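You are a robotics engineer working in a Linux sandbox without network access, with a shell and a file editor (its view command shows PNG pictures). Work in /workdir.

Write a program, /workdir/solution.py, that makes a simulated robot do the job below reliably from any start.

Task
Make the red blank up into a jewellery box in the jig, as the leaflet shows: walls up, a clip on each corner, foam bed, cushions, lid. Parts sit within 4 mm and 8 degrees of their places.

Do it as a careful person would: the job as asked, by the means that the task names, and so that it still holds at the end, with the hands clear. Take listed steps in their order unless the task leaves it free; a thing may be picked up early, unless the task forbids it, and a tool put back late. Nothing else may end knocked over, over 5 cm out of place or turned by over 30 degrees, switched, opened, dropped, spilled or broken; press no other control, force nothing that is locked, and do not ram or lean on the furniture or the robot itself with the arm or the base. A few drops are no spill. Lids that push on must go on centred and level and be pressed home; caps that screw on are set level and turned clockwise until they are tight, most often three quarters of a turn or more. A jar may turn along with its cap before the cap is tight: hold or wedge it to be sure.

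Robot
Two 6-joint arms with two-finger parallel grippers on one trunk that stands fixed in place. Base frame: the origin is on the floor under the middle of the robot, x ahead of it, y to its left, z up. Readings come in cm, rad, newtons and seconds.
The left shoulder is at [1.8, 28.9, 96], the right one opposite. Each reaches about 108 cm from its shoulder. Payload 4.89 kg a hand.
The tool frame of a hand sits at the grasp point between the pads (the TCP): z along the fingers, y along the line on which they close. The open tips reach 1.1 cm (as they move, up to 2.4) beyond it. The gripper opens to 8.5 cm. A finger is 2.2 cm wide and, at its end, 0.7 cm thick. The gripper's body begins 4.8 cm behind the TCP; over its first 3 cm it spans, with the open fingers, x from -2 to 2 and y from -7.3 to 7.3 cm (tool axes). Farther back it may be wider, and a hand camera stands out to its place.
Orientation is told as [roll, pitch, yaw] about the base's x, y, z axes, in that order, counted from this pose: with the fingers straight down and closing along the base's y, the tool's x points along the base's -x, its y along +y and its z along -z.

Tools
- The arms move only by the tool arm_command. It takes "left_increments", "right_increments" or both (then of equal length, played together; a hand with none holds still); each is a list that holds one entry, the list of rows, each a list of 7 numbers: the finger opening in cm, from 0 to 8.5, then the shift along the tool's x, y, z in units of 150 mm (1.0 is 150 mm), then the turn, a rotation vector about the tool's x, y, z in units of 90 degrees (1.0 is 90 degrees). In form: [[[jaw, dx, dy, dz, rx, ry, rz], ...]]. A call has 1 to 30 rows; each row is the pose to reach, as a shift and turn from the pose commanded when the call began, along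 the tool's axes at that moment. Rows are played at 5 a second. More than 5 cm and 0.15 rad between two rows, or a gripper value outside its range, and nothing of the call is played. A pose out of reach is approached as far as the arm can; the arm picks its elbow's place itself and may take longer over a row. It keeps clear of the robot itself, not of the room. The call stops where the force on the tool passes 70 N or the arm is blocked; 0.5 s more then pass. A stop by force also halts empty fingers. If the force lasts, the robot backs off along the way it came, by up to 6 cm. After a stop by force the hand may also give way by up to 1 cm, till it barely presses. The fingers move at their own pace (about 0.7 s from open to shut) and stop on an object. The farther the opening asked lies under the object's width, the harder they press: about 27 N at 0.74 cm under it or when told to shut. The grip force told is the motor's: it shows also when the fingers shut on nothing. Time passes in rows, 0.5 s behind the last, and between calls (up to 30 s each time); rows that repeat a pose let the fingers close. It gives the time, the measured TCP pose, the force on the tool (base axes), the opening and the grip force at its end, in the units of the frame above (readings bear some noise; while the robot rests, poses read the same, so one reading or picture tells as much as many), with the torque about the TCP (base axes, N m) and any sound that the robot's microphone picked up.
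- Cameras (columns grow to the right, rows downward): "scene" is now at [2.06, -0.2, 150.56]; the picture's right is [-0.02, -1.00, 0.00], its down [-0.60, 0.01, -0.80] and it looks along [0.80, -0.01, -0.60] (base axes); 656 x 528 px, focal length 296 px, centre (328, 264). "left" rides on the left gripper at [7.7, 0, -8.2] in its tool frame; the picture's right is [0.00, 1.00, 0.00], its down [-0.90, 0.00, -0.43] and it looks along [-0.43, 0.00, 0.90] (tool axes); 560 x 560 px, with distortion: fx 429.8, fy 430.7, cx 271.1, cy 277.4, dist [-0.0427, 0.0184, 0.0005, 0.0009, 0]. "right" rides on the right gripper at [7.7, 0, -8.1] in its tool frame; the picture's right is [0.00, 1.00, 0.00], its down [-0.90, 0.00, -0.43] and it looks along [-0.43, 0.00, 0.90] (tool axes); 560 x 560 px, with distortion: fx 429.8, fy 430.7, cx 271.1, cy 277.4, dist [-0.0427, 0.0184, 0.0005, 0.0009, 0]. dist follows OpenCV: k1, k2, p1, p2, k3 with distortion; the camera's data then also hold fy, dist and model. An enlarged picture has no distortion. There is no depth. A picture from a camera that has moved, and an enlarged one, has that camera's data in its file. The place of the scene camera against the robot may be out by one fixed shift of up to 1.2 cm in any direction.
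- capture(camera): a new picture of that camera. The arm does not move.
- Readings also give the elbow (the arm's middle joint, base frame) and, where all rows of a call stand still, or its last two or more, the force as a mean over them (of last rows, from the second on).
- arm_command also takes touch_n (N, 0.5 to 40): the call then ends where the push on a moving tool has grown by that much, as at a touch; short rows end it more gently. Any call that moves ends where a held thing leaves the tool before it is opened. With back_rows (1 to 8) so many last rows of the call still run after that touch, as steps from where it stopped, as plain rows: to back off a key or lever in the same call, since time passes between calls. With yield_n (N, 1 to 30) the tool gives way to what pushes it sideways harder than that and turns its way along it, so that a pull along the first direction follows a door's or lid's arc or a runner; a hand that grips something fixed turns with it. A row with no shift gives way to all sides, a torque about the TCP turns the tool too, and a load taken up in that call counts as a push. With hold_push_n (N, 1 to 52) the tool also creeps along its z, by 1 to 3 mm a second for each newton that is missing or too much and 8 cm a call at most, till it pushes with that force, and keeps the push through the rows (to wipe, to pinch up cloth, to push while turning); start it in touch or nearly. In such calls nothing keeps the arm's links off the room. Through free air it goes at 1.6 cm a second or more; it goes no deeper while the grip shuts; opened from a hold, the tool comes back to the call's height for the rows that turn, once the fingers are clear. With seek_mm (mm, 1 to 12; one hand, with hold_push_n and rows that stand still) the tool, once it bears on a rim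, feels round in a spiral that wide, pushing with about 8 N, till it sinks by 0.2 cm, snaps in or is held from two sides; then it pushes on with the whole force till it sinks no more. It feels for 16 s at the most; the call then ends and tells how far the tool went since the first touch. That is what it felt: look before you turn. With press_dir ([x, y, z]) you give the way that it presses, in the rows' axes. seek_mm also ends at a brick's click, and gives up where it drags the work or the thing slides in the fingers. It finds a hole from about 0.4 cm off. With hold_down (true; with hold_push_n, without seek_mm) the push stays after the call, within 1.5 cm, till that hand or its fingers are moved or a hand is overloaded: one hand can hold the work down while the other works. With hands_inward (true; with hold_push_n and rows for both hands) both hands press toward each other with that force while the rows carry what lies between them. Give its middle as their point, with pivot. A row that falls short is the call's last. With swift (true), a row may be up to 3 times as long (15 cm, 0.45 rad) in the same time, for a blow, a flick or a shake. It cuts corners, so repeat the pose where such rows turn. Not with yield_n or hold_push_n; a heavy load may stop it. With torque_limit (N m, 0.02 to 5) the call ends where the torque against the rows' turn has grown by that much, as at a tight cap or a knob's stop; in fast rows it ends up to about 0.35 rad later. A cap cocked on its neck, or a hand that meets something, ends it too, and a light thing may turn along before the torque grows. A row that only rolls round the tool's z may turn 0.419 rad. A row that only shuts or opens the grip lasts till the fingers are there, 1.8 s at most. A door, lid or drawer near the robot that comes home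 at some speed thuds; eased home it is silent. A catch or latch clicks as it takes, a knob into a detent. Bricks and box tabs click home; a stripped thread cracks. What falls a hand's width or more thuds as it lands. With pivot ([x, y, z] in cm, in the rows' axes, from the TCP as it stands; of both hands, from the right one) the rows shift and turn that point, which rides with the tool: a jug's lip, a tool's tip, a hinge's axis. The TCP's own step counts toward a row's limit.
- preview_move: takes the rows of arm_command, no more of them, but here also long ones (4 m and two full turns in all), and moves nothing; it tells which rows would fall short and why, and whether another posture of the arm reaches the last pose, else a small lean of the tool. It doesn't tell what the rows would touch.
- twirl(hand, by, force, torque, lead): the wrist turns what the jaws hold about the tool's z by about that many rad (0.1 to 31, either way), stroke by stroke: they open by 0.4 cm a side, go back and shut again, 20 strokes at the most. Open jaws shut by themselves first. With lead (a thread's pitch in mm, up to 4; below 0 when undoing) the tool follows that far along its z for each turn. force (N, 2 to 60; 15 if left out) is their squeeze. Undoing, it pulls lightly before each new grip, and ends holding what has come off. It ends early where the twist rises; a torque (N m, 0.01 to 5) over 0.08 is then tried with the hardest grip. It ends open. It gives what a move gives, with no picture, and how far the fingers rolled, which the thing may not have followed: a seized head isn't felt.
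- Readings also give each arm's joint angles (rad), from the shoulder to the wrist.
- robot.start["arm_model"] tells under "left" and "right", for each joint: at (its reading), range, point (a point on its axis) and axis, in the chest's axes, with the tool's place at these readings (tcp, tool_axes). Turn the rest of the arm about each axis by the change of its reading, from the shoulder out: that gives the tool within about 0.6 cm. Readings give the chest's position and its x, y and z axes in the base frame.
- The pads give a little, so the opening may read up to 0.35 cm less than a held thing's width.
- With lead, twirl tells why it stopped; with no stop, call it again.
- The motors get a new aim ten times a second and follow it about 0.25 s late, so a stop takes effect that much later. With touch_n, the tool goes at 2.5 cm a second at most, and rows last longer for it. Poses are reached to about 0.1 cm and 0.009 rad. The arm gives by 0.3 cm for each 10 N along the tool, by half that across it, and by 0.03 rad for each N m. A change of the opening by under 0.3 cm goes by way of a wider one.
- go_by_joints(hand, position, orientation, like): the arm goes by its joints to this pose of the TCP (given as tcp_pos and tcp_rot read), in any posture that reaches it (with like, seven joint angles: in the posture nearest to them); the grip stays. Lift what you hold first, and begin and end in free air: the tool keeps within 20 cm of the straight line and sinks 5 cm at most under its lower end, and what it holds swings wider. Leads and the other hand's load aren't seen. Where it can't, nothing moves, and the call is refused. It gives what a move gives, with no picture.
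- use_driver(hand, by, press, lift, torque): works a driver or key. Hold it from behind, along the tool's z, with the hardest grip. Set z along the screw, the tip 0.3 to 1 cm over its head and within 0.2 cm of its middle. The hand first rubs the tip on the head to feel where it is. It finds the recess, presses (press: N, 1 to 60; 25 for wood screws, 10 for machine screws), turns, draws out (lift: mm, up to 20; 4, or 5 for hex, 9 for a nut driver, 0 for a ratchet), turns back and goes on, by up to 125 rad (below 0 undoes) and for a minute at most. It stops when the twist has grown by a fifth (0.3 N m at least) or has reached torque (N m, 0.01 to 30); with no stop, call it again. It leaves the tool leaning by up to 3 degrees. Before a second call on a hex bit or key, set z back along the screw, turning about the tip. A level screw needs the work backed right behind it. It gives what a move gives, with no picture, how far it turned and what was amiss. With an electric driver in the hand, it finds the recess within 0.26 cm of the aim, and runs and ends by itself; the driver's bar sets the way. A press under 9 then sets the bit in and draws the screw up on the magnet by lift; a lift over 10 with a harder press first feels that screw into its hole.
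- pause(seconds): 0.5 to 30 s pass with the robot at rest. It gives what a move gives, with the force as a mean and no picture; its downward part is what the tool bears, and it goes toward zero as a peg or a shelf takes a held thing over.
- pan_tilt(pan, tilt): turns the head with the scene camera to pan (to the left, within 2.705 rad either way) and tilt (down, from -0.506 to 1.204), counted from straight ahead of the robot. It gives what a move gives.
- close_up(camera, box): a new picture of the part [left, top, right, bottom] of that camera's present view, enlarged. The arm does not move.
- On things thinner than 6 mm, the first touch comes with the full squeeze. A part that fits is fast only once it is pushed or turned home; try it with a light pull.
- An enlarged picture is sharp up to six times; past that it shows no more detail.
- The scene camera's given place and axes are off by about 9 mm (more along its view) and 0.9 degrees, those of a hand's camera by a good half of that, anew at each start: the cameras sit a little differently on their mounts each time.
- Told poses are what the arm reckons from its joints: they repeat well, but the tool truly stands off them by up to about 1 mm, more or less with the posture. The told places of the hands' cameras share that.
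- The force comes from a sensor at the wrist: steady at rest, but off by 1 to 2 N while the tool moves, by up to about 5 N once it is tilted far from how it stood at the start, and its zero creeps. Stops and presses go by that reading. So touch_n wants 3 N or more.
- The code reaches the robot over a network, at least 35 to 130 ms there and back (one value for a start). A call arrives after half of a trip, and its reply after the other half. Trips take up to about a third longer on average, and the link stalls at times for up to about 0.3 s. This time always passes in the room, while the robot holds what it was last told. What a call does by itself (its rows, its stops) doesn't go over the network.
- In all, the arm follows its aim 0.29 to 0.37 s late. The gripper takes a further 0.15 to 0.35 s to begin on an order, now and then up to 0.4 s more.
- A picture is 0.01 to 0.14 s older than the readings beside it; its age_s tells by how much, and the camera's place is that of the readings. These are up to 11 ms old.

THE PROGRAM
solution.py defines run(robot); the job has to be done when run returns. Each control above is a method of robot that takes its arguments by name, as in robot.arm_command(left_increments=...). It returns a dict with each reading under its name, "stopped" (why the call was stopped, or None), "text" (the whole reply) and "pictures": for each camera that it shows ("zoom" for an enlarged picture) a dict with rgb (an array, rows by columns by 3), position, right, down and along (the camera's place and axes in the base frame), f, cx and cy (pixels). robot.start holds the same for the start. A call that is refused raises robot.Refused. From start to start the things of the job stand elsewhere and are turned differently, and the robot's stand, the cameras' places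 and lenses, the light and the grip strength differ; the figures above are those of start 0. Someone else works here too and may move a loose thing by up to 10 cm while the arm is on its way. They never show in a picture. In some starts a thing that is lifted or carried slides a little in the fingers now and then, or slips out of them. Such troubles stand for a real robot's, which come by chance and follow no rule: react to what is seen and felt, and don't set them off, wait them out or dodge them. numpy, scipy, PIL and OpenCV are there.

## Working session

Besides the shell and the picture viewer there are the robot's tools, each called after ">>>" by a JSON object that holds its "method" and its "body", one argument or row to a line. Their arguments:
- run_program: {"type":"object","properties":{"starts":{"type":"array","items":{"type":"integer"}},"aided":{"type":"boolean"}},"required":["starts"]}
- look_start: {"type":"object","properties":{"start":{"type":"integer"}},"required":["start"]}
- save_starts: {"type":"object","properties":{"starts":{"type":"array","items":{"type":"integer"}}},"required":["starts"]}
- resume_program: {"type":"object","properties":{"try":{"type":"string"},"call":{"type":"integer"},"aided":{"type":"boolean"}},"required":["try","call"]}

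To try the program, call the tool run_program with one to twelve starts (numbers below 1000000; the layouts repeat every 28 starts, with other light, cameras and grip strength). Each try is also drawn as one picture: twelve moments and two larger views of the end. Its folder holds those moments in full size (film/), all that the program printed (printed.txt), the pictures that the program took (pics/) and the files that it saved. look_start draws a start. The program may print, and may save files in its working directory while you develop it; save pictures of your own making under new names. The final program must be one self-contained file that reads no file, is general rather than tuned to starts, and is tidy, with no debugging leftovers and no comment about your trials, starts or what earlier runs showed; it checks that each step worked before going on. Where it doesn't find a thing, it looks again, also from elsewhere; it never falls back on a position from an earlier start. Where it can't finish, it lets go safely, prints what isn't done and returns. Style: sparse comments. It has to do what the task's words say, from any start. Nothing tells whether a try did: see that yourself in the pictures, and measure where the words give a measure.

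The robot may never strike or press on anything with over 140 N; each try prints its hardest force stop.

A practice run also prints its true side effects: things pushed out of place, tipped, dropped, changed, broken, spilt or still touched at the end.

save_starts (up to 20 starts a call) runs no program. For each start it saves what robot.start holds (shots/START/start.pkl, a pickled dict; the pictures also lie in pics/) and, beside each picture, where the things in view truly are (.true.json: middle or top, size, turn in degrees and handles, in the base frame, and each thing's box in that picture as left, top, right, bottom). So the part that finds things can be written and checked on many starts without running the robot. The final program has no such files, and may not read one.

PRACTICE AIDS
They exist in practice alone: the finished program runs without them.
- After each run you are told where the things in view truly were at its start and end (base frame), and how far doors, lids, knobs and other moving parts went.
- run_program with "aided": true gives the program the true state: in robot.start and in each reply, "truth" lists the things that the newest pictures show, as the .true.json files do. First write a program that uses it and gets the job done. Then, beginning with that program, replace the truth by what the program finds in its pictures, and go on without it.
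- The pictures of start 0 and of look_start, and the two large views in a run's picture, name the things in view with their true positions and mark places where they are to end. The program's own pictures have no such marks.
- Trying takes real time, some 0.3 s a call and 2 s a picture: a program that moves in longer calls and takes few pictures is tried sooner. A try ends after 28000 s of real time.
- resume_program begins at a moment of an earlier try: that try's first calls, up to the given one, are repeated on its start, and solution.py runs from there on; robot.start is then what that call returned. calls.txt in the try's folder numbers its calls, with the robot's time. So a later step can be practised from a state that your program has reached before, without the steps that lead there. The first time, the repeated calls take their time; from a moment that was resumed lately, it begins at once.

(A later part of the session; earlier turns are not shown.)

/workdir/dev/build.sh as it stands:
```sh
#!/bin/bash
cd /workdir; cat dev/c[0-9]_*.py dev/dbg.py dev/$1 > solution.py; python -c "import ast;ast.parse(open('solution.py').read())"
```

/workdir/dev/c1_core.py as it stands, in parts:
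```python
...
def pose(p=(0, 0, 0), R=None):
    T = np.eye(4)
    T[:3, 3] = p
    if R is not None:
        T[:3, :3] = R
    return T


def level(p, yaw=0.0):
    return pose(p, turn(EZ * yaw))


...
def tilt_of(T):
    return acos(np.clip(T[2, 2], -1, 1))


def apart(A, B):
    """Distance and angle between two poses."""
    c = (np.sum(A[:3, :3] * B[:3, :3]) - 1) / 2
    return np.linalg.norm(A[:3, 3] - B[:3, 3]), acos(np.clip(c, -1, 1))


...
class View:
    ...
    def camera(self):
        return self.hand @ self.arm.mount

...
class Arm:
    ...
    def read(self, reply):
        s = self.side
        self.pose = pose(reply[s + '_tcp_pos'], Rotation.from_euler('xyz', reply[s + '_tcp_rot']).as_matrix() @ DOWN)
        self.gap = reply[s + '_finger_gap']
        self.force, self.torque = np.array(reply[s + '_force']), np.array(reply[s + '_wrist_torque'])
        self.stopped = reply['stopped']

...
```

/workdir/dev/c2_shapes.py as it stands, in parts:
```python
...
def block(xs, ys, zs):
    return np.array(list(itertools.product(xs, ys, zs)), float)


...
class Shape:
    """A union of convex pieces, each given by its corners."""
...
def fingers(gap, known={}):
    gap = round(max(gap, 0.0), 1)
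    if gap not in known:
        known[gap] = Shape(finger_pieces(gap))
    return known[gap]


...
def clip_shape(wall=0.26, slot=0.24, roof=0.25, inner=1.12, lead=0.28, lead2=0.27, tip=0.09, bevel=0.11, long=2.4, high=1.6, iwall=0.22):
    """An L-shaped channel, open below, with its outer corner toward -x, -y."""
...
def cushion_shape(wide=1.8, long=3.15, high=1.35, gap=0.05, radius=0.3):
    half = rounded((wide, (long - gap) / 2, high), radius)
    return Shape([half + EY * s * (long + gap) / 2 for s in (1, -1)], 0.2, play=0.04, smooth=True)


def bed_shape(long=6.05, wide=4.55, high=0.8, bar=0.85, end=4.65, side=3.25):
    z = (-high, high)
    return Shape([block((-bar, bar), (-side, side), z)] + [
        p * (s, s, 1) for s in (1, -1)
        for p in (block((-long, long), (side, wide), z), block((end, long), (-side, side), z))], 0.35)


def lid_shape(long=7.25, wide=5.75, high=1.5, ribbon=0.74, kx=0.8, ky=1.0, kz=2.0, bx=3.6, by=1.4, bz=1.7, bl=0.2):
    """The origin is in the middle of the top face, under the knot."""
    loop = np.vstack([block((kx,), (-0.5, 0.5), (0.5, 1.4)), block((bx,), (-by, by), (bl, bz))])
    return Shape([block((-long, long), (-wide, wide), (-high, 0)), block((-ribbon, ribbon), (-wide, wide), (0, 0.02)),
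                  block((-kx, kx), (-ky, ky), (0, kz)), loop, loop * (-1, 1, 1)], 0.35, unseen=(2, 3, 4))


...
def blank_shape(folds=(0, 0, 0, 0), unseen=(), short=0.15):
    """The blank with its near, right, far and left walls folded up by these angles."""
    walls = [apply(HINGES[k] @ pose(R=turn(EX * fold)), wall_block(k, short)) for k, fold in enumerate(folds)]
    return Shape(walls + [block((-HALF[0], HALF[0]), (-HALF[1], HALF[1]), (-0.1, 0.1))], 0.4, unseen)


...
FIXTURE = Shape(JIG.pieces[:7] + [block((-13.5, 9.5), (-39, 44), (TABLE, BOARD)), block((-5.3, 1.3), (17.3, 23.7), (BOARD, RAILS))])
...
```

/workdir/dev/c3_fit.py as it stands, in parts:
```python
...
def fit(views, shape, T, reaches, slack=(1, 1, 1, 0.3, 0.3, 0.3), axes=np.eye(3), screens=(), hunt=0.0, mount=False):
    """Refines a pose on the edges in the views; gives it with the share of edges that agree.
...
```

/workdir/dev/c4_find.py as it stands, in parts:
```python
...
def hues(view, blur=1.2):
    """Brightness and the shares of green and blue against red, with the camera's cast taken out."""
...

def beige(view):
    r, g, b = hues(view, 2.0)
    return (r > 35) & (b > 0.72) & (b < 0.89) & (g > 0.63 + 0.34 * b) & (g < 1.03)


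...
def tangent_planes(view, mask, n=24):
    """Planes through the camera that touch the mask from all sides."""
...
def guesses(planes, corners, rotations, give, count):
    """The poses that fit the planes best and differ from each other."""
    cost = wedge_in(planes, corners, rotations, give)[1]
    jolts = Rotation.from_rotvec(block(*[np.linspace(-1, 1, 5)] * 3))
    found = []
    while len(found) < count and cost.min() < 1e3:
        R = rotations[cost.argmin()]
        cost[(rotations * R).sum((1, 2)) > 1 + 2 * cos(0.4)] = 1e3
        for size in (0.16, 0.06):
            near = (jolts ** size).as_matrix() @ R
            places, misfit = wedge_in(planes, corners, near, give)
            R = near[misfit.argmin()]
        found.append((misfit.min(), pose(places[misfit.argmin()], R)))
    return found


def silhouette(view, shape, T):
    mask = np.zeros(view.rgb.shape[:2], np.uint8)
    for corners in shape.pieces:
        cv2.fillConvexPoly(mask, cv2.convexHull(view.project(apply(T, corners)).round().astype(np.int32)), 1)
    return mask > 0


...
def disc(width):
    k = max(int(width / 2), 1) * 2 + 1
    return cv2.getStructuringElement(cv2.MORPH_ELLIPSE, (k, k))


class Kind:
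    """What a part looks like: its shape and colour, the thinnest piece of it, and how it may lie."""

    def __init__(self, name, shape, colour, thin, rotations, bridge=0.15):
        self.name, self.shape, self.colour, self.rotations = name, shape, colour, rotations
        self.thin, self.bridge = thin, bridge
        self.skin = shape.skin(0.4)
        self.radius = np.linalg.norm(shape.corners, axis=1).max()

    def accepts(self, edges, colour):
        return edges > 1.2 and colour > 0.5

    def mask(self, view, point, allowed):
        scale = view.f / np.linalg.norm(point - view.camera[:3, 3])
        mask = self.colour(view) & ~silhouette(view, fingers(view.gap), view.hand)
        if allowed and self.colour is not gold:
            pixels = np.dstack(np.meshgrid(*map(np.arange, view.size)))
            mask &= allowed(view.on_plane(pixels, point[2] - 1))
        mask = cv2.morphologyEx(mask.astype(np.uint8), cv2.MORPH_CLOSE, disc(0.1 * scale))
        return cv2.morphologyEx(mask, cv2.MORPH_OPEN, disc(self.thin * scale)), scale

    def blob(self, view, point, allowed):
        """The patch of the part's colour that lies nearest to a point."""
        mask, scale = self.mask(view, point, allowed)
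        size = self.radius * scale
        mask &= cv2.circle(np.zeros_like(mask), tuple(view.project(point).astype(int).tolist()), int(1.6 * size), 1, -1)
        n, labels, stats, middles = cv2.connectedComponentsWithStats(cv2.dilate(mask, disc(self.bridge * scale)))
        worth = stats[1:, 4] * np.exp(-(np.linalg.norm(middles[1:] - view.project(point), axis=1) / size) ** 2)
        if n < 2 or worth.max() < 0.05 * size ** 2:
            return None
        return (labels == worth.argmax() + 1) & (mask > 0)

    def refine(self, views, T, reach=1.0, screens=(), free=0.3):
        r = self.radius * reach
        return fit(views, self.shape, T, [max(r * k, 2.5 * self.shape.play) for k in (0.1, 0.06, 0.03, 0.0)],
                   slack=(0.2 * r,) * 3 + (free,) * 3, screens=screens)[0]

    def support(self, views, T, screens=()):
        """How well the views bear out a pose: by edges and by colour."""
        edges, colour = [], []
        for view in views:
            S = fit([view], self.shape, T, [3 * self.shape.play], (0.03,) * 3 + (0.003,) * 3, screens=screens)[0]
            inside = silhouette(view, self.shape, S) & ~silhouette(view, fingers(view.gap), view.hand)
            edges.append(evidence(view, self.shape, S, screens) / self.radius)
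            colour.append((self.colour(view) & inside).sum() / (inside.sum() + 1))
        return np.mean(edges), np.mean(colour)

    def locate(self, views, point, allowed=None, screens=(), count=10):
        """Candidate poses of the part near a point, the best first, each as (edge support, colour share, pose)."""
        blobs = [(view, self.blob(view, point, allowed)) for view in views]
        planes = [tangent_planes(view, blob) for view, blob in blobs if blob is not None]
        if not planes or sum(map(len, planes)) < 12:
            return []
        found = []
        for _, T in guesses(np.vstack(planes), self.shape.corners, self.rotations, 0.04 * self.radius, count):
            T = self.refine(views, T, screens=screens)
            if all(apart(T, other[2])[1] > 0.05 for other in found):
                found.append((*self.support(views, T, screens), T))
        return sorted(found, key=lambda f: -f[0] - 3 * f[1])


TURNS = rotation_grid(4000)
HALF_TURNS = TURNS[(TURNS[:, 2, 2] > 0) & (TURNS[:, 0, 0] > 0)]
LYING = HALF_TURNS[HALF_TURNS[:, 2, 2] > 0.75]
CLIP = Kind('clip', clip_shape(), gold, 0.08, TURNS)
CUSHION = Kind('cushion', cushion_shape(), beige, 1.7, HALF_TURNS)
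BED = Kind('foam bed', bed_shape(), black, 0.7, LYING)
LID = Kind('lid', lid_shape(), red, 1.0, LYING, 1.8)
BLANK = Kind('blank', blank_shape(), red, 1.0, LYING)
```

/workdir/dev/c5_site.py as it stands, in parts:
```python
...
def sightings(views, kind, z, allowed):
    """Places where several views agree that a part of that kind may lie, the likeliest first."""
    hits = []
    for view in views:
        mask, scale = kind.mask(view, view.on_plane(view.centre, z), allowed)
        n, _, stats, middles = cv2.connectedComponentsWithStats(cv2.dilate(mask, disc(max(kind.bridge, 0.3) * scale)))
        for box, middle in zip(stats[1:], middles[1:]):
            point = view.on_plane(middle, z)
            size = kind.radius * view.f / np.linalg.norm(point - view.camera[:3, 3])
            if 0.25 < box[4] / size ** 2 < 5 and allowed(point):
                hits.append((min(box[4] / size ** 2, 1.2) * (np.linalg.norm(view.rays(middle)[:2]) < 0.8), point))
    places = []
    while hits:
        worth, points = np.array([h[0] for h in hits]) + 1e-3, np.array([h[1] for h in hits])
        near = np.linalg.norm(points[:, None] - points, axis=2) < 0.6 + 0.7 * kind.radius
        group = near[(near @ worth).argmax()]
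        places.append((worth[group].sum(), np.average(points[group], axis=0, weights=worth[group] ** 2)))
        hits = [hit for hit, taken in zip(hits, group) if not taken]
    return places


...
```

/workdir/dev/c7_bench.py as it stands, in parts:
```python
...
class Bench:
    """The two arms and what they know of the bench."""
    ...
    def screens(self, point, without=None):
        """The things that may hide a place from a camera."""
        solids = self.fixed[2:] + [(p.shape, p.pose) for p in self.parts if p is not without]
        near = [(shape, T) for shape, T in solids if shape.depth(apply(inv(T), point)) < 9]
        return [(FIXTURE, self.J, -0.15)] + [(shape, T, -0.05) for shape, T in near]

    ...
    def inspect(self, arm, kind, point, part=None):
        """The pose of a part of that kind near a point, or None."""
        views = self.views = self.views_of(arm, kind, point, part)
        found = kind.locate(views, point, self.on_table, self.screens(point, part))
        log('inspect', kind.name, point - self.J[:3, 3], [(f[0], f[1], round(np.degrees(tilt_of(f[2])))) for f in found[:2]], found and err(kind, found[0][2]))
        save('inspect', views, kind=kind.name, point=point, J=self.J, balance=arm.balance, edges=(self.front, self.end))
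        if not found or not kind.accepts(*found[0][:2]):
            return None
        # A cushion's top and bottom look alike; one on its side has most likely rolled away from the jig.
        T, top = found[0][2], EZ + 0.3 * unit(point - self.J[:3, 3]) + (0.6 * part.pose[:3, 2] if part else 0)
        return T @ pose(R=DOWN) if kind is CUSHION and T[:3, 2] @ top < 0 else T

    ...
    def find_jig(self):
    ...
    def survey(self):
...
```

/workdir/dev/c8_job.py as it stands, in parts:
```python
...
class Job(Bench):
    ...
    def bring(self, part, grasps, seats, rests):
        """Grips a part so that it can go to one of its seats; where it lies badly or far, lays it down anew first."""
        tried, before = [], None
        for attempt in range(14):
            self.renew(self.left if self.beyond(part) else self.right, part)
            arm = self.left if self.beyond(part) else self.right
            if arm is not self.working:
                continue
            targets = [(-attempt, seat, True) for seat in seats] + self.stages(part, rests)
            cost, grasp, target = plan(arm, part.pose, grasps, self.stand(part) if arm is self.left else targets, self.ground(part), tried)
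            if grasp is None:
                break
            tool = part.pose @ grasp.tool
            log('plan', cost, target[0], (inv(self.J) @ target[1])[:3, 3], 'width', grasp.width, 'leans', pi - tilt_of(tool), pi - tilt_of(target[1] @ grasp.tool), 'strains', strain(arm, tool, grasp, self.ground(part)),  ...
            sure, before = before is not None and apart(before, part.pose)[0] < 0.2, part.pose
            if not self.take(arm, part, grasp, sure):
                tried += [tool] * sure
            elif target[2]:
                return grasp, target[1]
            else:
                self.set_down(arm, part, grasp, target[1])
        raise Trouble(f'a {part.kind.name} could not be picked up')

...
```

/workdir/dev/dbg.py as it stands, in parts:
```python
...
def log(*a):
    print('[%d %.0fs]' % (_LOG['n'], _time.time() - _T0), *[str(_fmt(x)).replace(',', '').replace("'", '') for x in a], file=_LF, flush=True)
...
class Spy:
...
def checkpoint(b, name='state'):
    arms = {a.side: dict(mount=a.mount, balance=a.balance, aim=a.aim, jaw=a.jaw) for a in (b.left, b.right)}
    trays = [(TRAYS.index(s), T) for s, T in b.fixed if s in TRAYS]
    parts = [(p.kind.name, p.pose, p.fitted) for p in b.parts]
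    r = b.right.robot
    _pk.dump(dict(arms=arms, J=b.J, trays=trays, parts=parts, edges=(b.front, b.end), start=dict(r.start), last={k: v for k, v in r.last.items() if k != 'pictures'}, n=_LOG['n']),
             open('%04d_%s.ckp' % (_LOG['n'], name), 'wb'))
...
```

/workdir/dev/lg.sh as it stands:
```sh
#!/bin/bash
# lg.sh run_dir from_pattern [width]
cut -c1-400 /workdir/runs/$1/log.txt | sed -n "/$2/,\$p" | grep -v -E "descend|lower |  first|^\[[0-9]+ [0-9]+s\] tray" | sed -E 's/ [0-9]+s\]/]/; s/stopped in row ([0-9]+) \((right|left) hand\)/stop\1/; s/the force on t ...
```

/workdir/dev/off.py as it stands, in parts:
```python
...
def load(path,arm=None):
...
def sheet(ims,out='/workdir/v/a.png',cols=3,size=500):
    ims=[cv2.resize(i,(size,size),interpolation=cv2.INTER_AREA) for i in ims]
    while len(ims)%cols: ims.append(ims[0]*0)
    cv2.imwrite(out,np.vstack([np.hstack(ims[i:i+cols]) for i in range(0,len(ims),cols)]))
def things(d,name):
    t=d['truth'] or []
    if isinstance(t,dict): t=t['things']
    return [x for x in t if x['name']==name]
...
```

```bash
cd /workdir; dev/lg.sh 020_start68 'jig right' 200 | grep -E "inspect|FAIL|Trouble|DONE" | head -40
```

```text
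[37] inspect foam bed [2.03 -30.21 0.0] [[5.14 0.82 1] [1.74 0.72 23]] [ERR [0.04 -0.0 -0.1] 0 -16.0]
[43] inspect cushion [-12.11 -8.10 0.0] [[3.44 0.91 2] [0.72 0.88 25]] [ERR [0.04 -0.03 0.06] 0 -20.0]
[49] inspect cushion [-10.79 -27.20 0.0] [[1.46 0.90 58] [0.99 0.93 83]] [ERR [0.19 0.1 0.35] 0 43.0]
[55] inspect clip [14.16 -19.26 0.0] [[3.37 0.79 2] [3.06 0.78 5]] [ERR [0.07 -0.02 0.02] 0 89.0]
[61] inspect clip [-7.54 -37.33 0.0] [[6.03 0.91 1] [2.79 0.91 10]] [ERR [-0.02 -0.06 0.03] 0 8.0]
[67] inspect clip [-10.35 9.50 0.0] [[4.96 0.93 1] [1.18 0.92 176]] [ERR [-0.01 -0.02 -0.02] 0 -138.0]
[73] inspect clip [14.94 -2.84 0.0] [[7.68 0.75 179] [4.40 0.76 173]] [ERR [-0.0 -0.03 0.01] 180 75.0]
[79] inspect blank [-0.90 19.95 1.92] [[4.83 0.98 0] [-0.38 0.93 8]] [ERR [0.05 -0.01 -0.05] 0 -90.0]
[98] inspect lid [-5.05 43.39 0.7] [[6.76 0.79 0] [-0.68 0.75 24]] [ERR [0.04 -0.06 -0.35] 0 172.0]
[105] inspect blank [-1.98 20.50 1.98] [[4.82 0.98 0] [0.09 0.94 6]] [ERR [0.06 -0.04 -0.06] 0 -90.0]
[120] inspect blank [0.01 -0.01 2.02] [[3.05 0.96 2] [0.95 0.95 4]] [ERR [0.06 0.03 0.15] 0 -92.0]
[177] DONE walls 
[183] inspect clip [-8.15 -37.63 0.16] [[5.77 0.91 1] [2.05 0.89 14]] [ERR [-0.0 -0.05 0.01] 0 8.0]
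[210] inspect clip [-10.25 9.99 0.10] [[6.00 0.93 1] [1.01 0.93 175]] [ERR [-0.02 -0.02 -0.01] 0 -138.0]
[237] inspect clip [14.82 -19.70 -1.04] [[3.85 0.80 2] [1.95 0.81 5]] [ERR [0.06 0.03 -0.1] 0 89.0]
[254] inspect clip [-7.03 -17.98 0.12] [[5.39 0.93 1] [1.6 0.91 177]] [ERR [0.07 0.02 -0.02] 0 -150.0]
[281] inspect clip [14.65 -3.11 -1.05] [[7.91 0.71 180] [5.39 0.73 173]] [ERR [0.0 -0.02 0.03] 180 75.0]
[298] inspect clip [1.96 -19.00 0.52] [[4.79 0.95 91] [0.67 0.89 89]] [ERR [0.07 -0.02 -0.05] 90 -120.0]
[315] inspect clip [-7.03 -17.98 0.52] [[5.07 0.94 91] [0.62 0.88 92]] [ERR [0.06 -0.03 -0.04] 90 -120.0]
[333] inspect clip [1.96 -19.00 0.12] [[5.40 0.91 2] [5.34 0.91 2]] [ERR [0.07 -0.02 0.02] 0 -30.0]
[363] DONE clips 
[369] inspect foam bed [1.89 -30.28 0.03] [[5.14 0.82 1] [1.71 0.71 22]] [ERR [0.04 -0.01 -0.11] 0 -16.0]
[392] DONE foam bed 
[398] inspect cushion [-12.10 -7.90 0.69] [[0.74 0.88 25] [0.45 0.93 82]] [ERR [0.06 0.25 0.55] 0 -20.0]
[408] inspect cushion [-11.99 -7.88 0.7] [[0.91 0.88 28] [0.50 0.94 91]] [ERR [0.03 0.18 0.67] 0 -20.0]
[433] inspect cushion [-12.01 -7.77 0.7] [[0.96 0.87 26] [0.63 0.94 100]] [ERR [0.03 0.18 0.74] 0 -20.0]
[450] inspect cushion [-15.24 54.69 0.7] [] []
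[475] inspect cushion [-12.25 -8.12 0.7] [[0.78 0.93 75] [0.68 0.93 75]] [ERR [0.02 -0.03 -0.07] 0 -20.0]
[492] inspect cushion [-15.24 33.76 0.7] [] []
[492] FAILED Traceback (most recent call last):
    raise Trouble(fa {kind.name} was not found)
<run_path>.Trouble: a cushion was not found
```

```bash
cd /workdir/dev; cat > t68.py <<'E'
exec(open('off.py').read())
ims=[]
for n in ('0049','0398'):
    d=load('/workdir/runs/020_start68/%s_inspect.pkl'%n)
    d['views'][0].arm.balance=d['balance']
    b=Bench.__new__(Bench); b.J=d['J']; b.front,b.end=d['edges']; print(d['edges'])
    for v in d['views']:
        blob=CUSHION.blob(v,d['point'],b.on_table)
        im=v.rgb[...,::-1].copy()
        cs,_=cv2.findContours(blob.astype(np.uint8),cv2.RETR_LIST,cv2.CHAIN_APPROX_NONE); cv2.drawContours(im,cs,-1,(0,255,0),1)
        ims.append(im)
sheet(ims,size=440)
E
python t68.py
```

```text
(np.float64(-16.25), np.float64(-48.75))
(np.float64(-16.25), np.float64(-48.75))
```

View /workdir/v/a.png

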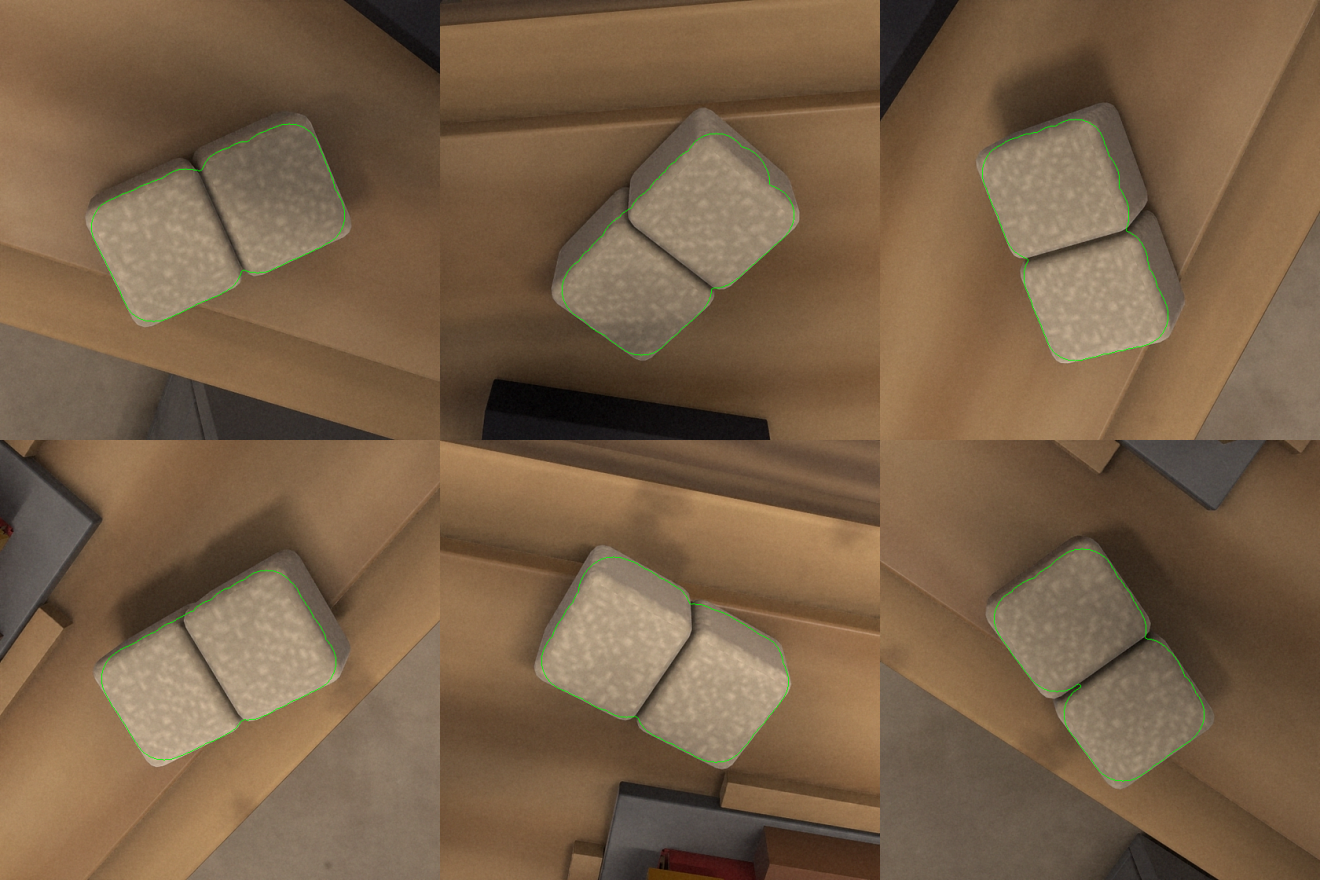

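```bash
cd /workdir/dev; cat > t69.py <<'E'
exec(open('off.py').read())
import matplotlib
E
python t69.py 2>&1 | tail -1; cat > t69.py <<'E'
exec(open('off.py').read())
rows=[]
for f in sorted(glob.glob('/workdir/runs/0[12]*/00*_inspect.pkl')):
    d=pickle.load(open(f,'rb'))
    if d.get('kind')!='cushion' or 'balance' not in d: continue
    d=load(f); d['views'][0].arm.balance=d['balance']
    ts=things(d,'ring cushion')
    if not ts: continue
    t=min(ts,key=lambda t:np.linalg.norm(t['centre']-d['point']))
    if t['tilt']>2 or np.linalg.norm(t['centre']-d['point'])>3: continue
    best=max((( CUSHION.support(d['views'],T)[0],k,T) for k,T in enumerate([CUSHION.refine(d['views'],level(t['centre'],np.radians(t['yaw'])+a),0.5) for a in (0,pi/2)])))
    T=best[2]; top=[];side=[];out=[]
    for v in d['views']:
        r,g,b=hues(v,2.0)
        sil=silhouette(v,CUSHION.shape,T).astype(np.uint8)
        tp=silhouette(v,Shape([block((-1.8,1.8),(-3.15,3.15),(1.2,1.35))]),T)
        ins=cv2.erode(sil,disc(10))>0
        s=ins&~tp; o=(cv2.dilate(sil,disc(80))>0)&~(cv2.dilate(sil,disc(12))>0)
        top.append(np.column_stack([x[ins&tp] for x in (r,g,b)])); side.append(np.column_stack([x[s] for x in (r,g,b)])); out.append(np.column_stack([x[o] for x in (r,g,b)]))
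    top,side,out=map(np.vstack,(top,side,out))
    q=lambda a,p:np.percentile(np.column_stack([a[:,0],a[:,2],a[:,1]-0.34*a[:,2]]),p,axis=0).round(2).tolist()
    print(f[14:30],round(best[0],1),best[1],'top',q(top,50),'side',q(side,15),q(side,50),'out',q(out,50),q(out,90))
E
python t69.py
```

```text
ModuleNotFoundError: No module named 'matplotlib'
011_start1/0049_ 3.3 0 top [158.08999633789062, 0.800000011920929, 0.6600000262260437] side [68.87000274658203, 0.7699999809265137, 0.6299999952316284] [96.62000274658203, 0.7900000214576721, 0.6399999856948853] out [112.37999725341797, 0.6200000047683716, 0.6100000143051147] [137.77000427246094, 0.6399999856948853, 0.6200000047683716]
011_start13/0043 3.5 0 top [162.3300018310547, 0.800000011920929, 0.6499999761581421] side [88.5999984741211, 0.7699999809265137, 0.6200000047683716] [107.2300033569336, 0.7900000214576721, 0.6299999952316284] out [125.95999908447266, 0.6000000238418579, 0.6000000238418579] [151.5500030517578, 0.6299999952316284, 0.6100000143051147]
011_start13/0049 3.4 0 top [152.4499969482422, 0.800000011920929, 0.6499999761581421] side [85.93000030517578, 0.7900000214576721, 0.6299999952316284] [115.05000305175781, 0.800000011920929, 0.6399999856948853] out [118.69000244140625, 0.5899999737739563, 0.6100000143051147] [143.8000030517578, 0.6299999952316284, 0.6100000143051147]
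011_start8/0049_ 3.8 0 top [159.0, 0.800000011920929, 0.6600000262260437] side [83.19000244140625, 0.7699999809265137, 0.6399999856948853] [93.30999755859375, 0.7900000214576721, 0.6399999856948853] out [107.2300033569336, 0.6100000143051147, 0.6100000143051147] [145.08999633789062, 0.6499999761581421, 0.6200000047683716]
016_start0/0043_ 3.6 0 top [163.0399932861328, 0.8100000023841858, 0.6499999761581421] side [94.56999969482422, 0.7599999904632568, 0.6299999952316284] [107.29000091552734, 0.7699999809265137, 0.6299999952316284] out [121.83999633789062, 0.6000000238418579, 0.6100000143051147] [151.22999572753906, 0.6600000262260437, 0.6200000047683716]
016_start1/0049_ 2.5 0 top [158.69000244140625, 0.800000011920929, 0.6499999761581421] side [72.69000244140625, 0.7699999809265137, 0.6299999952316284] [100.4800033569336, 0.7900000214576721, 0.6299999952316284] out [113.05000305175781, 0.6100000143051147, 0.6000000238418579] [138.72999572753906, 0.6399999856948853, 0.6100000143051147]
016_start13/0043 3.4 0 top [161.85000610351562, 0.800000011920929, 0.6499999761581421] side [87.80999755859375, 0.7799999713897705, 0.6200000047683716] [106.80000305175781, 0.7900000214576721, 0.6299999952316284] out [125.33000183105469, 0.6000000238418579, 0.6100000143051147] [151.07000732421875, 0.6299999952316284, 0.6100000143051147]
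016_start13/0049 3.3 0 top [151.8699951171875, 0.800000011920929, 0.6499999761581421] side [85.68000030517578, 0.7900000214576721, 0.6299999952316284] [114.91999816894531, 0.800000011920929, 0.6399999856948853] out [118.4800033569336, 0.6000000238418579, 0.6100000143051147] [143.47999572753906, 0.6299999952316284, 0.6100000143051147]
016_start4/0043_ 3.6 0 top [156.00999450683594, 0.800000011920929, 0.6499999761581421] side [98.94000244140625, 0.7599999904632568, 0.6299999952316284] [113.48999786376953, 0.7699999809265137, 0.6299999952316284] out [110.08999633789062, 0.5899999737739563, 0.6100000143051147] [155.80999755859375, 0.9200000166893005, 0.6399999856948853]
016_start4/0049_ 3.8 0 top [169.72999572753906, 0.800000011920929, 0.6499999761581421] side [103.33000183105469, 0.7400000095367432, 0.6200000047683716] [116.83999633789062, 0.75, 0.6299999952316284] out [125.05000305175781, 0.6000000238418579, 0.6100000143051147] [159.32000732421875, 0.6399999856948853, 0.6200000047683716]
016_start5/0049_ 3.4 0 top [143.6999969482422, 0.800000011920929, 0.6600000262260437] side [78.95999908447266, 0.7599999904632568, 0.6299999952316284] [117.68000030517578, 0.800000011920929, 0.6399999856948853] out [94.16999816894531, 0.6000000238418579, 0.6000000238418579] [123.27999877929688, 0.6299999952316284, 0.6100000143051147]
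016_start8/0049_ 3.9 0 top [159.33999633789062, 0.800000011920929, 0.6499999761581421] side [83.48999786376953, 0.7699999809265137, 0.6299999952316284] [93.38999938964844, 0.7900000214576721, 0.6399999856948853] out [107.0999984741211, 0.6100000143051147, 0.6100000143051147] [145.25, 0.6499999761581421, 0.6100000143051147]
019_start13/0043 3.4 0 top [161.85000610351562, 0.800000011920929, 0.6600000262260437] side [88.22000122070312, 0.7799999713897705, 0.6299999952316284] [109.27999877929688, 0.7900000214576721, 0.6299999952316284] out [125.81999969482422, 0.6000000238418579, 0.6100000143051147] [151.25999450683594, 0.6299999952316284, 0.6200000047683716]
019_start13/0049 3.2 0 top [152.05999755859375, 0.800000011920929, 0.6499999761581421] side [86.77999877929688, 0.7900000214576721, 0.6299999952316284] [114.2300033569336, 0.800000011920929, 0.6399999856948853] out [118.19999694824219, 0.5899999737739563, 0.6100000143051147] [143.33999633789062, 0.6299999952316284, 0.6200000047683716]
019_start23/0043 3.2 0 top [135.24000549316406, 0.7900000214576721, 0.6499999761581421] side [80.5, 0.7699999809265137, 0.6299999952316284] [88.9000015258789, 0.800000011920929, 0.6299999952316284] out [75.2699966430664, 0.6499999761581421, 0.6100000143051147] [155.4499969482422, 1.059999942779541, 0.6299999952316284]
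019_start23/0049 3.5 0 top [145.52000427246094, 0.7900000214576721, 0.6499999761581421] side [90.68000030517578, 0.7799999713897705, 0.6299999952316284] [114.41999816894531, 0.800000011920929, 0.6399999856948853] out [97.6500015258789, 0.5899999737739563, 0.6000000238418579] [131.72000122070312, 0.6299999952316284, 0.6100000143051147]
020_start56/0043 3.4 0 top [140.07000732421875, 0.7900000214576721, 0.6600000262260437] side [88.91000366210938, 0.7799999713897705, 0.6299999952316284] [99.04000091552734, 0.800000011920929, 0.6399999856948853] out [103.0199966430664, 0.6000000238418579, 0.6100000143051147] [121.91999816894531, 0.6299999952316284, 0.6200000047683716]
020_start57/0049 3.5 0 top [149.9199981689453, 0.800000011920929, 0.6600000262260437] side [88.86000061035156, 0.7799999713897705, 0.6299999952316284] [98.19999694824219, 0.7900000214576721, 0.6399999856948853] out [109.27999877929688, 0.6000000238418579, 0.6100000143051147] [125.06999969482422, 0.6299999952316284, 0.6200000047683716]
020_start60/0043 3.5 0 top [146.42999267578125, 0.7900000214576721, 0.6600000262260437] side [87.69999694824219, 0.7599999904632568, 0.6299999952316284] [102.44999694824219, 0.7699999809265137, 0.6299999952316284] out [103.95999908447266, 0.6000000238418579, 0.6100000143051147] [146.2899932861328, 0.9200000166893005, 0.6399999856948853]
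020_start60/0049 3.3 0 top [158.6199951171875, 0.800000011920929, 0.6600000262260437] side [88.47000122070312, 0.75, 0.6299999952316284] [108.94000244140625, 0.8100000023841858, 0.6399999856948853] out [111.69000244140625, 0.5899999737739563, 0.6100000143051147] [147.3699951171875, 0.6299999952316284, 0.6200000047683716]
020_start61/0049 3.5 0 top [131.02000427246094, 0.7900000214576721, 0.6499999761581421] side [77.4000015258789, 0.7900000214576721, 0.6399999856948853] [87.0, 0.800000011920929, 0.6399999856948853] out [84.58999633789062, 0.6000000238418579, 0.6100000143051147] [103.31999969482422, 0.6600000262260437, 0.6200000047683716]
020_start64/0049 3.7 0 top [183.85000610351562, 0.8199999928474426, 0.6600000262260437] side [109.5199966430664, 0.7599999904632568, 0.6299999952316284] [123.87999725341797, 0.7699999809265137, 0.6399999856948853] out [142.3000030517578, 0.6000000238418579, 0.6100000143051147] [166.63999938964844, 0.6499999761581421, 0.6200000047683716]
020_start68/0043 3.4 0 top [144.69000244140625, 0.800000011920929, 0.6499999761581421] side [97.04000091552734, 0.8100000023841858, 0.6299999952316284] [128.07000732421875, 0.8100000023841858, 0.6399999856948853] out [108.23999786376953, 0.5899999737739563, 0.6000000238418579] [139.77999877929688, 0.6200000047683716, 0.6100000143051147]
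020_start68/0049 3.9 0 top [147.2100067138672, 0.800000011920929, 0.6499999761581421] side [83.7699966430664, 0.7699999809265137, 0.6200000047683716] [95.68000030517578, 0.8100000023841858, 0.6299999952316284] out [108.76000213623047, 0.5899999737739563, 0.6000000238418579] [136.52999877929688, 0.6299999952316284, 0.6100000143051147]
020_start72/0043 3.5 0 top [195.99000549316406, 0.8199999928474426, 0.6499999761581421] side [103.05999755859375, 0.7599999904632568, 0.6399999856948853] [129.4600067138672, 0.7699999809265137, 0.6399999856948853] out [134.8300018310547, 0.6100000143051147, 0.6100000143051147] [191.3000030517578, 0.6899999976158142, 0.6299999952316284]
020_start72/0049 3.2 0 top [190.08999633789062, 0.8199999928474426, 0.6499999761581421] side [90.77999877929688, 0.75, 0.6200000047683716] [105.72000122070312, 0.7799999713897705, 0.6399999856948853] out [132.83999633789062, 0.6000000238418579, 0.6100000143051147] [170.7899932861328, 0.7900000214576721, 0.6399999856948853]
020_start75/0049 3.6 0 top [159.33999633789062, 0.800000011920929, 0.6499999761581421] side [99.69000244140625, 0.7900000214576721, 0.6299999952316284] [113.23999786376953, 0.8199999928474426, 0.6399999856948853] out [116.37999725341797, 0.5899999737739563, 0.6000000238418579] [139.69000244140625, 0.6200000047683716, 0.6100000143051147]
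020_start77/0043 3.3 0 top [151.94000244140625, 0.7900000214576721, 0.6600000262260437] side [89.0, 0.7799999713897705, 0.6299999952316284] [113.13999938964844, 0.800000011920929, 0.6299999952316284] out [109.51000213623047, 0.5799999833106995, 0.6100000143051147] [128.6999969482422, 0.6200000047683716, 0.6200000047683716]
020_start77/0049 3.4 0 top [154.5399932861328, 0.800000011920929, 0.6600000262260437] side [97.1500015258789, 0.800000011920929, 0.6299999952316284] [110.43000030517578, 0.8100000023841858, 0.6399999856948853] out [112.30000305175781, 0.6000000238418579, 0.6100000143051147] [135.44000244140625, 0.6299999952316284, 0.6100000143051147]
020_start78/0043 3.5 0 top [159.91000366210938, 0.8100000023841858, 0.6600000262260437] side [80.05000305175781, 0.7799999713897705, 0.6299999952316284] [98.37000274658203, 0.800000011920929, 0.6399999856948853] out [118.44999694824219, 0.6100000143051147, 0.6100000143051147] [137.75999450683594, 0.6499999761581421, 0.6200000047683716]
020_start78/0049 3.4 0 top [163.6699981689453, 0.8100000023841858, 0.6600000262260437] side [118.7699966430664, 0.8100000023841858, 0.6399999856948853] [134.94000244140625, 0.8199999928474426, 0.6499999761581421] out [114.5, 0.5899999737739563, 0.6100000143051147] [162.8699951171875, 0.6399999856948853, 0.6299999952316284]
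020_start80/0049 3.2 0 top [141.89999389648438, 0.800000011920929, 0.6499999761581421] side [86.12000274658203, 0.800000011920929, 0.6299999952316284] [98.55999755859375, 0.800000011920929, 0.6399999856948853] out [77.8499984741211, 0.6100000143051147, 0.6100000143051147] [149.7899932861328, 0.949999988079071, 0.6399999856948853]
020_start83/0043 2.8 0 top [143.1300048828125, 0.800000011920929, 0.6499999761581421] side [81.48999786376953, 0.7699999809265137, 0.6299999952316284] [91.7300033569336, 0.800000011920929, 0.6399999856948853] out [94.41999816894531, 0.6100000143051147, 0.6100000143051147] [140.0800018310547, 0.9200000166893005, 0.6399999856948853]
020_start83/0049 3.5 0 top [139.27999877929688, 0.7900000214576721, 0.6499999761581421] side [62.77000045776367, 0.7799999713897705, 0.6399999856948853] [81.22000122070312, 0.800000011920929, 0.6399999856948853] out [94.47000122070312, 0.6000000238418579, 0.6200000047683716] [149.61000061035156, 1.1100000143051147, 0.6299999952316284]
```

```bash
cd /workdir/dev; python - <<'E'
import re
s=open('c4_find.py').read()
s=s.replace('''def beige(view):
    r, g, b = hues(view, 2.0)
    return (r > 35) & (b > 0.72) & (b < 0.89) & (g > 0.63 + 0.34 * b) & (g < 1.03)
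''','''def beige(view, green=0.63):
    r, g, b = hues(view, 2.0)
    return (r > 35) & (b > 0.72) & (b < 0.89) & (g > green + 0.34 * b) & (g < 1.03)


def shaded_beige(view):
    return beige(view, 0.59)
''')
s=s.replace('''    """What a part looks like: its shape and colour, the thinnest piece of it, and how it may lie."""

    def __init__(self, name, shape, colour, thin, rotations, bridge=0.15):
        self.name, self.shape, self.colour, self.rotations = name, shape, colour, rotations
''','''    """What a part looks like: its shape and colours, the thinnest piece of it, and how it may lie."""

    def __init__(self, name, shape, colours, thin, rotations, bridge=0.15):
        self.name, self.shape, self.colours, self.rotations = name, shape, colours, rotations
''')
s=s.replace('''    def mask(self, view, point, allowed):
        scale = view.f / np.linalg.norm(point - view.camera[:3, 3])
        mask = self.colour(view) & ~silhouette(view, fingers(view.gap), view.hand)
        if allowed and self.colour is not gold:''','''    def mask(self, view, colour, point, allowed):
        scale = view.f / np.linalg.norm(point - view.camera[:3, 3])
        mask = colour(view) & ~silhouette(view, fingers(view.gap), view.hand)
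        if colour is not gold:''')
s=s.replace('''    def blob(self, view, point, allowed):
        """The patch of the part's colour that lies nearest to a point."""
        mask, scale = self.mask(view, point, allowed)''','''    def blob(self, view, colour, point, allowed):
        """The patch of a colour that lies nearest to a point."""
        mask, scale = self.mask(view, colour, point, allowed)''')
s=s.replace("colour.append((self.colour(view) & inside)","colour.append((self.colours[-1](view) & inside)")
old=s[s.index("    def locate(self"):s.index("TURNS = rotation_grid")]
new='''    def locate(self, views, point, allowed, screens, starts=()):
        """Candidate poses of the part near a point, the best first, each as (edge support, colour share, pose)."""
        starts, found = list(starts), []
        for colour in self.colours:
            blobs = [(view, self.blob(view, colour, point, allowed)) for view in views]
            planes = np.vstack([np.zeros((0, 4))] + [tangent_planes(view, blob) for view, blob in blobs if blob is not None])
            if len(planes) >= 12:
                starts += guesses(planes, self.shape.corners, self.rotations, 0.04 * self.radius, 10 // len(self.colours) + 1)
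        for T in starts:
            T = self.refine(views, T, screens)
            if all(apart(T, other[2])[1] > 0.05 or apart(T, other[2])[0] > 0.1 for other in found):
                found.append((*self.support(views, T, screens), T))
        return sorted(found, key=lambda f: -f[0] - 3 * f[1])


'''
s=s.replace(old,new)
s=s.replace("        found.append((misfit.min(), pose(places[misfit.argmin()], R)))","        found.append(pose(places[misfit.argmin()], R))")
old=s[s.index("    def refine(self"):s.index("    def support(self")]
new='''    def refine(self, views, T, screens):
        reaches = [max(self.radius * k, 2.5 * self.shape.play) for k in (0.1, 0.06, 0.03, 0.0)]
        return fit(views, self.shape, T, reaches, slack=(0.2 * self.radius,) * 3 + (0.3,) * 3, screens=screens)[0]

'''
s=s.replace(old,new)
s=s.replace("clip_shape(), gold,","clip_shape(), [gold],").replace("cushion_shape(), beige,","cushion_shape(), [beige, shaded_beige],").replace("bed_shape(), black,","bed_shape(), [black],").replace("lid_shape(), red,","lid_shape(), [red],").replace("blank_shape(), red,","blank_shape(), [red],")
open('c4_find.py','w').write(s)
s=open('c5_site.py').read()
s=s.replace("kind.mask(view, view.on_plane","kind.mask(view, kind.colours[0], view.on_plane")
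open('c5_site.py','w').write(s)
s=open('c7_bench.py').read()
s=s.replace("found = kind.locate(views, point, self.on_table, self.screens(point, part))","found = kind.locate(views, point, self.on_table, self.screens(point, part), [part.pose] if part else [])")
open('c7_bench.py','w').write(s)
s=open('c8_job.py').read()
s=s.replace("tried += [tool] * sure","tried += [tool] if sure else []")
open('c8_job.py','w').write(s)
E
cat > t70.py <<'E'
exec(open('off.py').read())
kind={'cushion':CUSHION,'clip':CLIP}[sys.argv[1]]; nm={'cushion':'ring cushion','clip':'corner clip'}[sys.argv[1]]
fs=sorted(glob.glob('/workdir/runs/0[12][90]*/*_inspect.pkl'))
for f in fs[int(sys.argv[2])::2]:
    d=pickle.load(open(f,'rb'))
    if d.get('kind')!=kind.name or 'edges' not in d: continue
    d=load(f); d['views'][0].arm.balance=d['balance']
    ts=things(d,nm)
    if not ts: continue
    t=min(ts,key=lambda t:np.linalg.norm(t['centre']-d['point']))
    b=Bench.__new__(Bench); b.J=d['J']; b.front,b.end=d['edges']
    t0=time.time()
    fo=kind.locate(d['views'],d['point'],b.on_table,[(FIXTURE,b.J,-0.15)])
    if not fo: print(f[14:30],'none'); continue
    e,c,T=fo[0]
    print(f[14:30],'%.2f %.2f'%(e,c),'tilt',round(np.degrees(tilt_of(T))),t['tilt'],'err %.2f'%np.linalg.norm(T[:3,3]-t['centre']),'%.1fs'%(time.time()-t0))
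E
export OMP_NUM_THREADS=1 OPENBLAS_NUM_THREADS=1; (python t70.py cushion 0 > /tmp/a0 & python t70.py cushion 1 > /tmp/a1; wait); sort /tmp/a0 /tmp/a1 | paste - - | column -t | cut -c1-150
```

```text
bash: column: command not found
```

```bash
sort /tmp/a0 /tmp/a1 | paste - - | cut -c1-150
```

```text
019_start13/0043 3.31 0.97 tilt 1 0 err 0.17 1.7s	019_start13/0049 3.25 0.97 tilt 1 0 err 0.13 1.6s
019_start13/0385 3.44 0.97 tilt 1 0 err 0.13 1.7s	019_start13/0414 2.84 0.97 tilt 7 0 err 0.12 1.6s
019_start13/0427 -0.06 0.31 tilt 94 90 err 10.28 1.7s	019_start13/0437 3.55 0.98 tilt 89 90 err 0.16 1.5s
019_start13/0454 4.10 0.98 tilt 90 90 err 0.10 1.7s	019_start13/0472 3.55 0.98 tilt 1 0 err 0.09 1.5s
019_start13/0485 none	019_start13/0495 3.04 0.98 tilt 1 0 err 0.11 1.6s
019_start23/0043 3.05 0.98 tilt 2 0 err 0.14 1.5s	019_start23/0049 3.60 0.98 tilt 2 0 err 0.11 1.6s
019_start23/0376 3.39 0.98 tilt 2 0 err 0.15 1.6s	019_start23/0404 3.28 0.97 tilt 2 0 err 0.15 1.4s
019_start23/0421 3.92 0.98 tilt 1 0 err 0.12 1.6s	019_start6/0043_ 2.52 0.98 tilt 25 22 err 0.15 1.3s
019_start6/0049_ 3.26 0.98 tilt 3 4 err 0.14 1.2s	019_start6/0336_ 3.35 0.98 tilt 5 4 err 0.12 1.1s
019_start6/0364_ 2.73 0.98 tilt 24 21 err 0.07 1.0s	019_start6/0381_ 3.45 0.97 tilt 1 0 err 0.18 1.1s
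020_start56/0043 3.43 0.98 tilt 2 0 err 0.05 1.1s	020_start56/0049 3.47 0.95 tilt 35 33 err 0.11 1.0s
020_start56/0369 3.38 0.98 tilt 2 0 err 0.04 1.1s	020_start56/0397 3.56 0.94 tilt 35 33 err 0.10 1.1s
020_start56/0409 3.56 0.94 tilt 35 33 err 0.12 1.1s	020_start57/0043 3.26 0.97 tilt 30 28 err 0.13 1.1s
020_start57/0049 3.24 0.98 tilt 2 0 err 0.13 1.1s	020_start57/0401 3.39 0.98 tilt 2 0 err 0.17 1.3s
020_start57/0429 3.51 0.96 tilt 29 28 err 0.14 1.1s	020_start57/0446 3.52 0.98 tilt 4 0 err 0.17 1.1s
020_start60/0043 3.31 0.98 tilt 3 0 err 0.11 1.3s	020_start60/0049 3.40 0.98 tilt 0 0 err 0.09 1.1s
020_start61/0043 4.24 0.98 tilt 91 90 err 0.17 1.1s	020_start61/0049 3.48 0.98 tilt 2 0 err 0.08 1.1s
020_start61/0334 3.44 0.98 tilt 2 0 err 0.09 1.1s	020_start61/0348 0.09 0.89 tilt 80 0 err 2.06 0.9s
020_start61/0358 3.10 0.98 tilt 2 0 err 0.09 1.2s	020_start61/0386 4.25 0.98 tilt 90 90 err 0.18 1.2s
020_start61/0403 3.14 0.98 tilt 3 0 err 0.03 1.1s	020_start64/0043 3.13 0.98 tilt 28 26 err 0.08 1.4s
020_start64/0049 3.67 0.98 tilt 2 0 err 0.06 1.1s	020_start68/0043 3.45 0.98 tilt 2 0 err 0.08 1.7s
020_start68/0049 3.88 0.98 tilt 2 0 err 0.04 1.2s	020_start68/0398 3.51 0.98 tilt 1 0 err 0.08 1.2s
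020_start68/0408 3.40 0.98 tilt 1 0 err 0.08 1.7s	020_start68/0433 3.48 0.98 tilt 1 0 err 0.06 1.2s
020_start68/0450 none	020_start68/0475 3.45 0.98 tilt 1 0 err 0.10 1.4s
020_start68/0492 none	020_start72/0043 3.55 0.98 tilt 1 0 err 0.16 1.1s
020_start72/0049 3.06 0.97 tilt 2 0 err 0.17 1.2s	020_start75/0043 2.73 0.99 tilt 20 18 err 0.26 1.2s
020_start75/0049 3.67 0.98 tilt 2 0 err 0.21 1.2s	020_start77/0043 3.38 0.97 tilt 0 0 err 0.07 1.2s
020_start77/0049 3.37 0.98 tilt 1 0 err 0.08 1.3s	020_start78/0043 3.47 0.98 tilt 2 0 err 0.08 1.2s
020_start78/0049 3.50 0.98 tilt 1 0 err 0.05 1.1s	020_start78/0363 3.28 0.98 tilt 1 0 err 0.04 1.3s
020_start78/0391 none	020_start78/0401 3.51 0.98 tilt 2 0 err 0.06 1.4s
020_start80/0043 3.41 0.93 tilt 89 90 err 0.12 1.6s	020_start80/0049 3.21 0.98 tilt 2 0 err 0.02 1.8s
020_start80/0346 3.22 0.98 tilt 2 0 err 0.06 1.8s	020_start80/0374 3.54 0.93 tilt 90 90 err 0.13 1.2s
020_start80/0391 4.25 0.99 tilt 89 90 err 0.09 1.6s	020_start83/0043 3.00 0.98 tilt 1 0 err 0.15 1.6s
020_start83/0049 2.61 0.97 tilt 4 0 err 0.15 1.2s	
```

```bash
cd /workdir/dev; cat > e_sv.py <<'E'


def run(robot):
    robot = Spy(robot)
    job = Job(robot)
    try:
        job.find_jig()
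        job.survey()
        checkpoint(job, 'survey')
        log('PARTS', [p.kind.name for p in job.parts])
    except Exception as trouble:
        log('FAILED', __import__('traceback').format_exc())
E
./build.sh e_sv.py; ls /workdir/runs/*/*.ckp | sed -E 's/.*start([0-9]+).*/\1/' | sort -un | awk '{printf "%d ", $1%28}'
```

```text
0 1 4 5 6 8 13 23 0 1 4 5 8 12 16 19 21 22 24 27 
```

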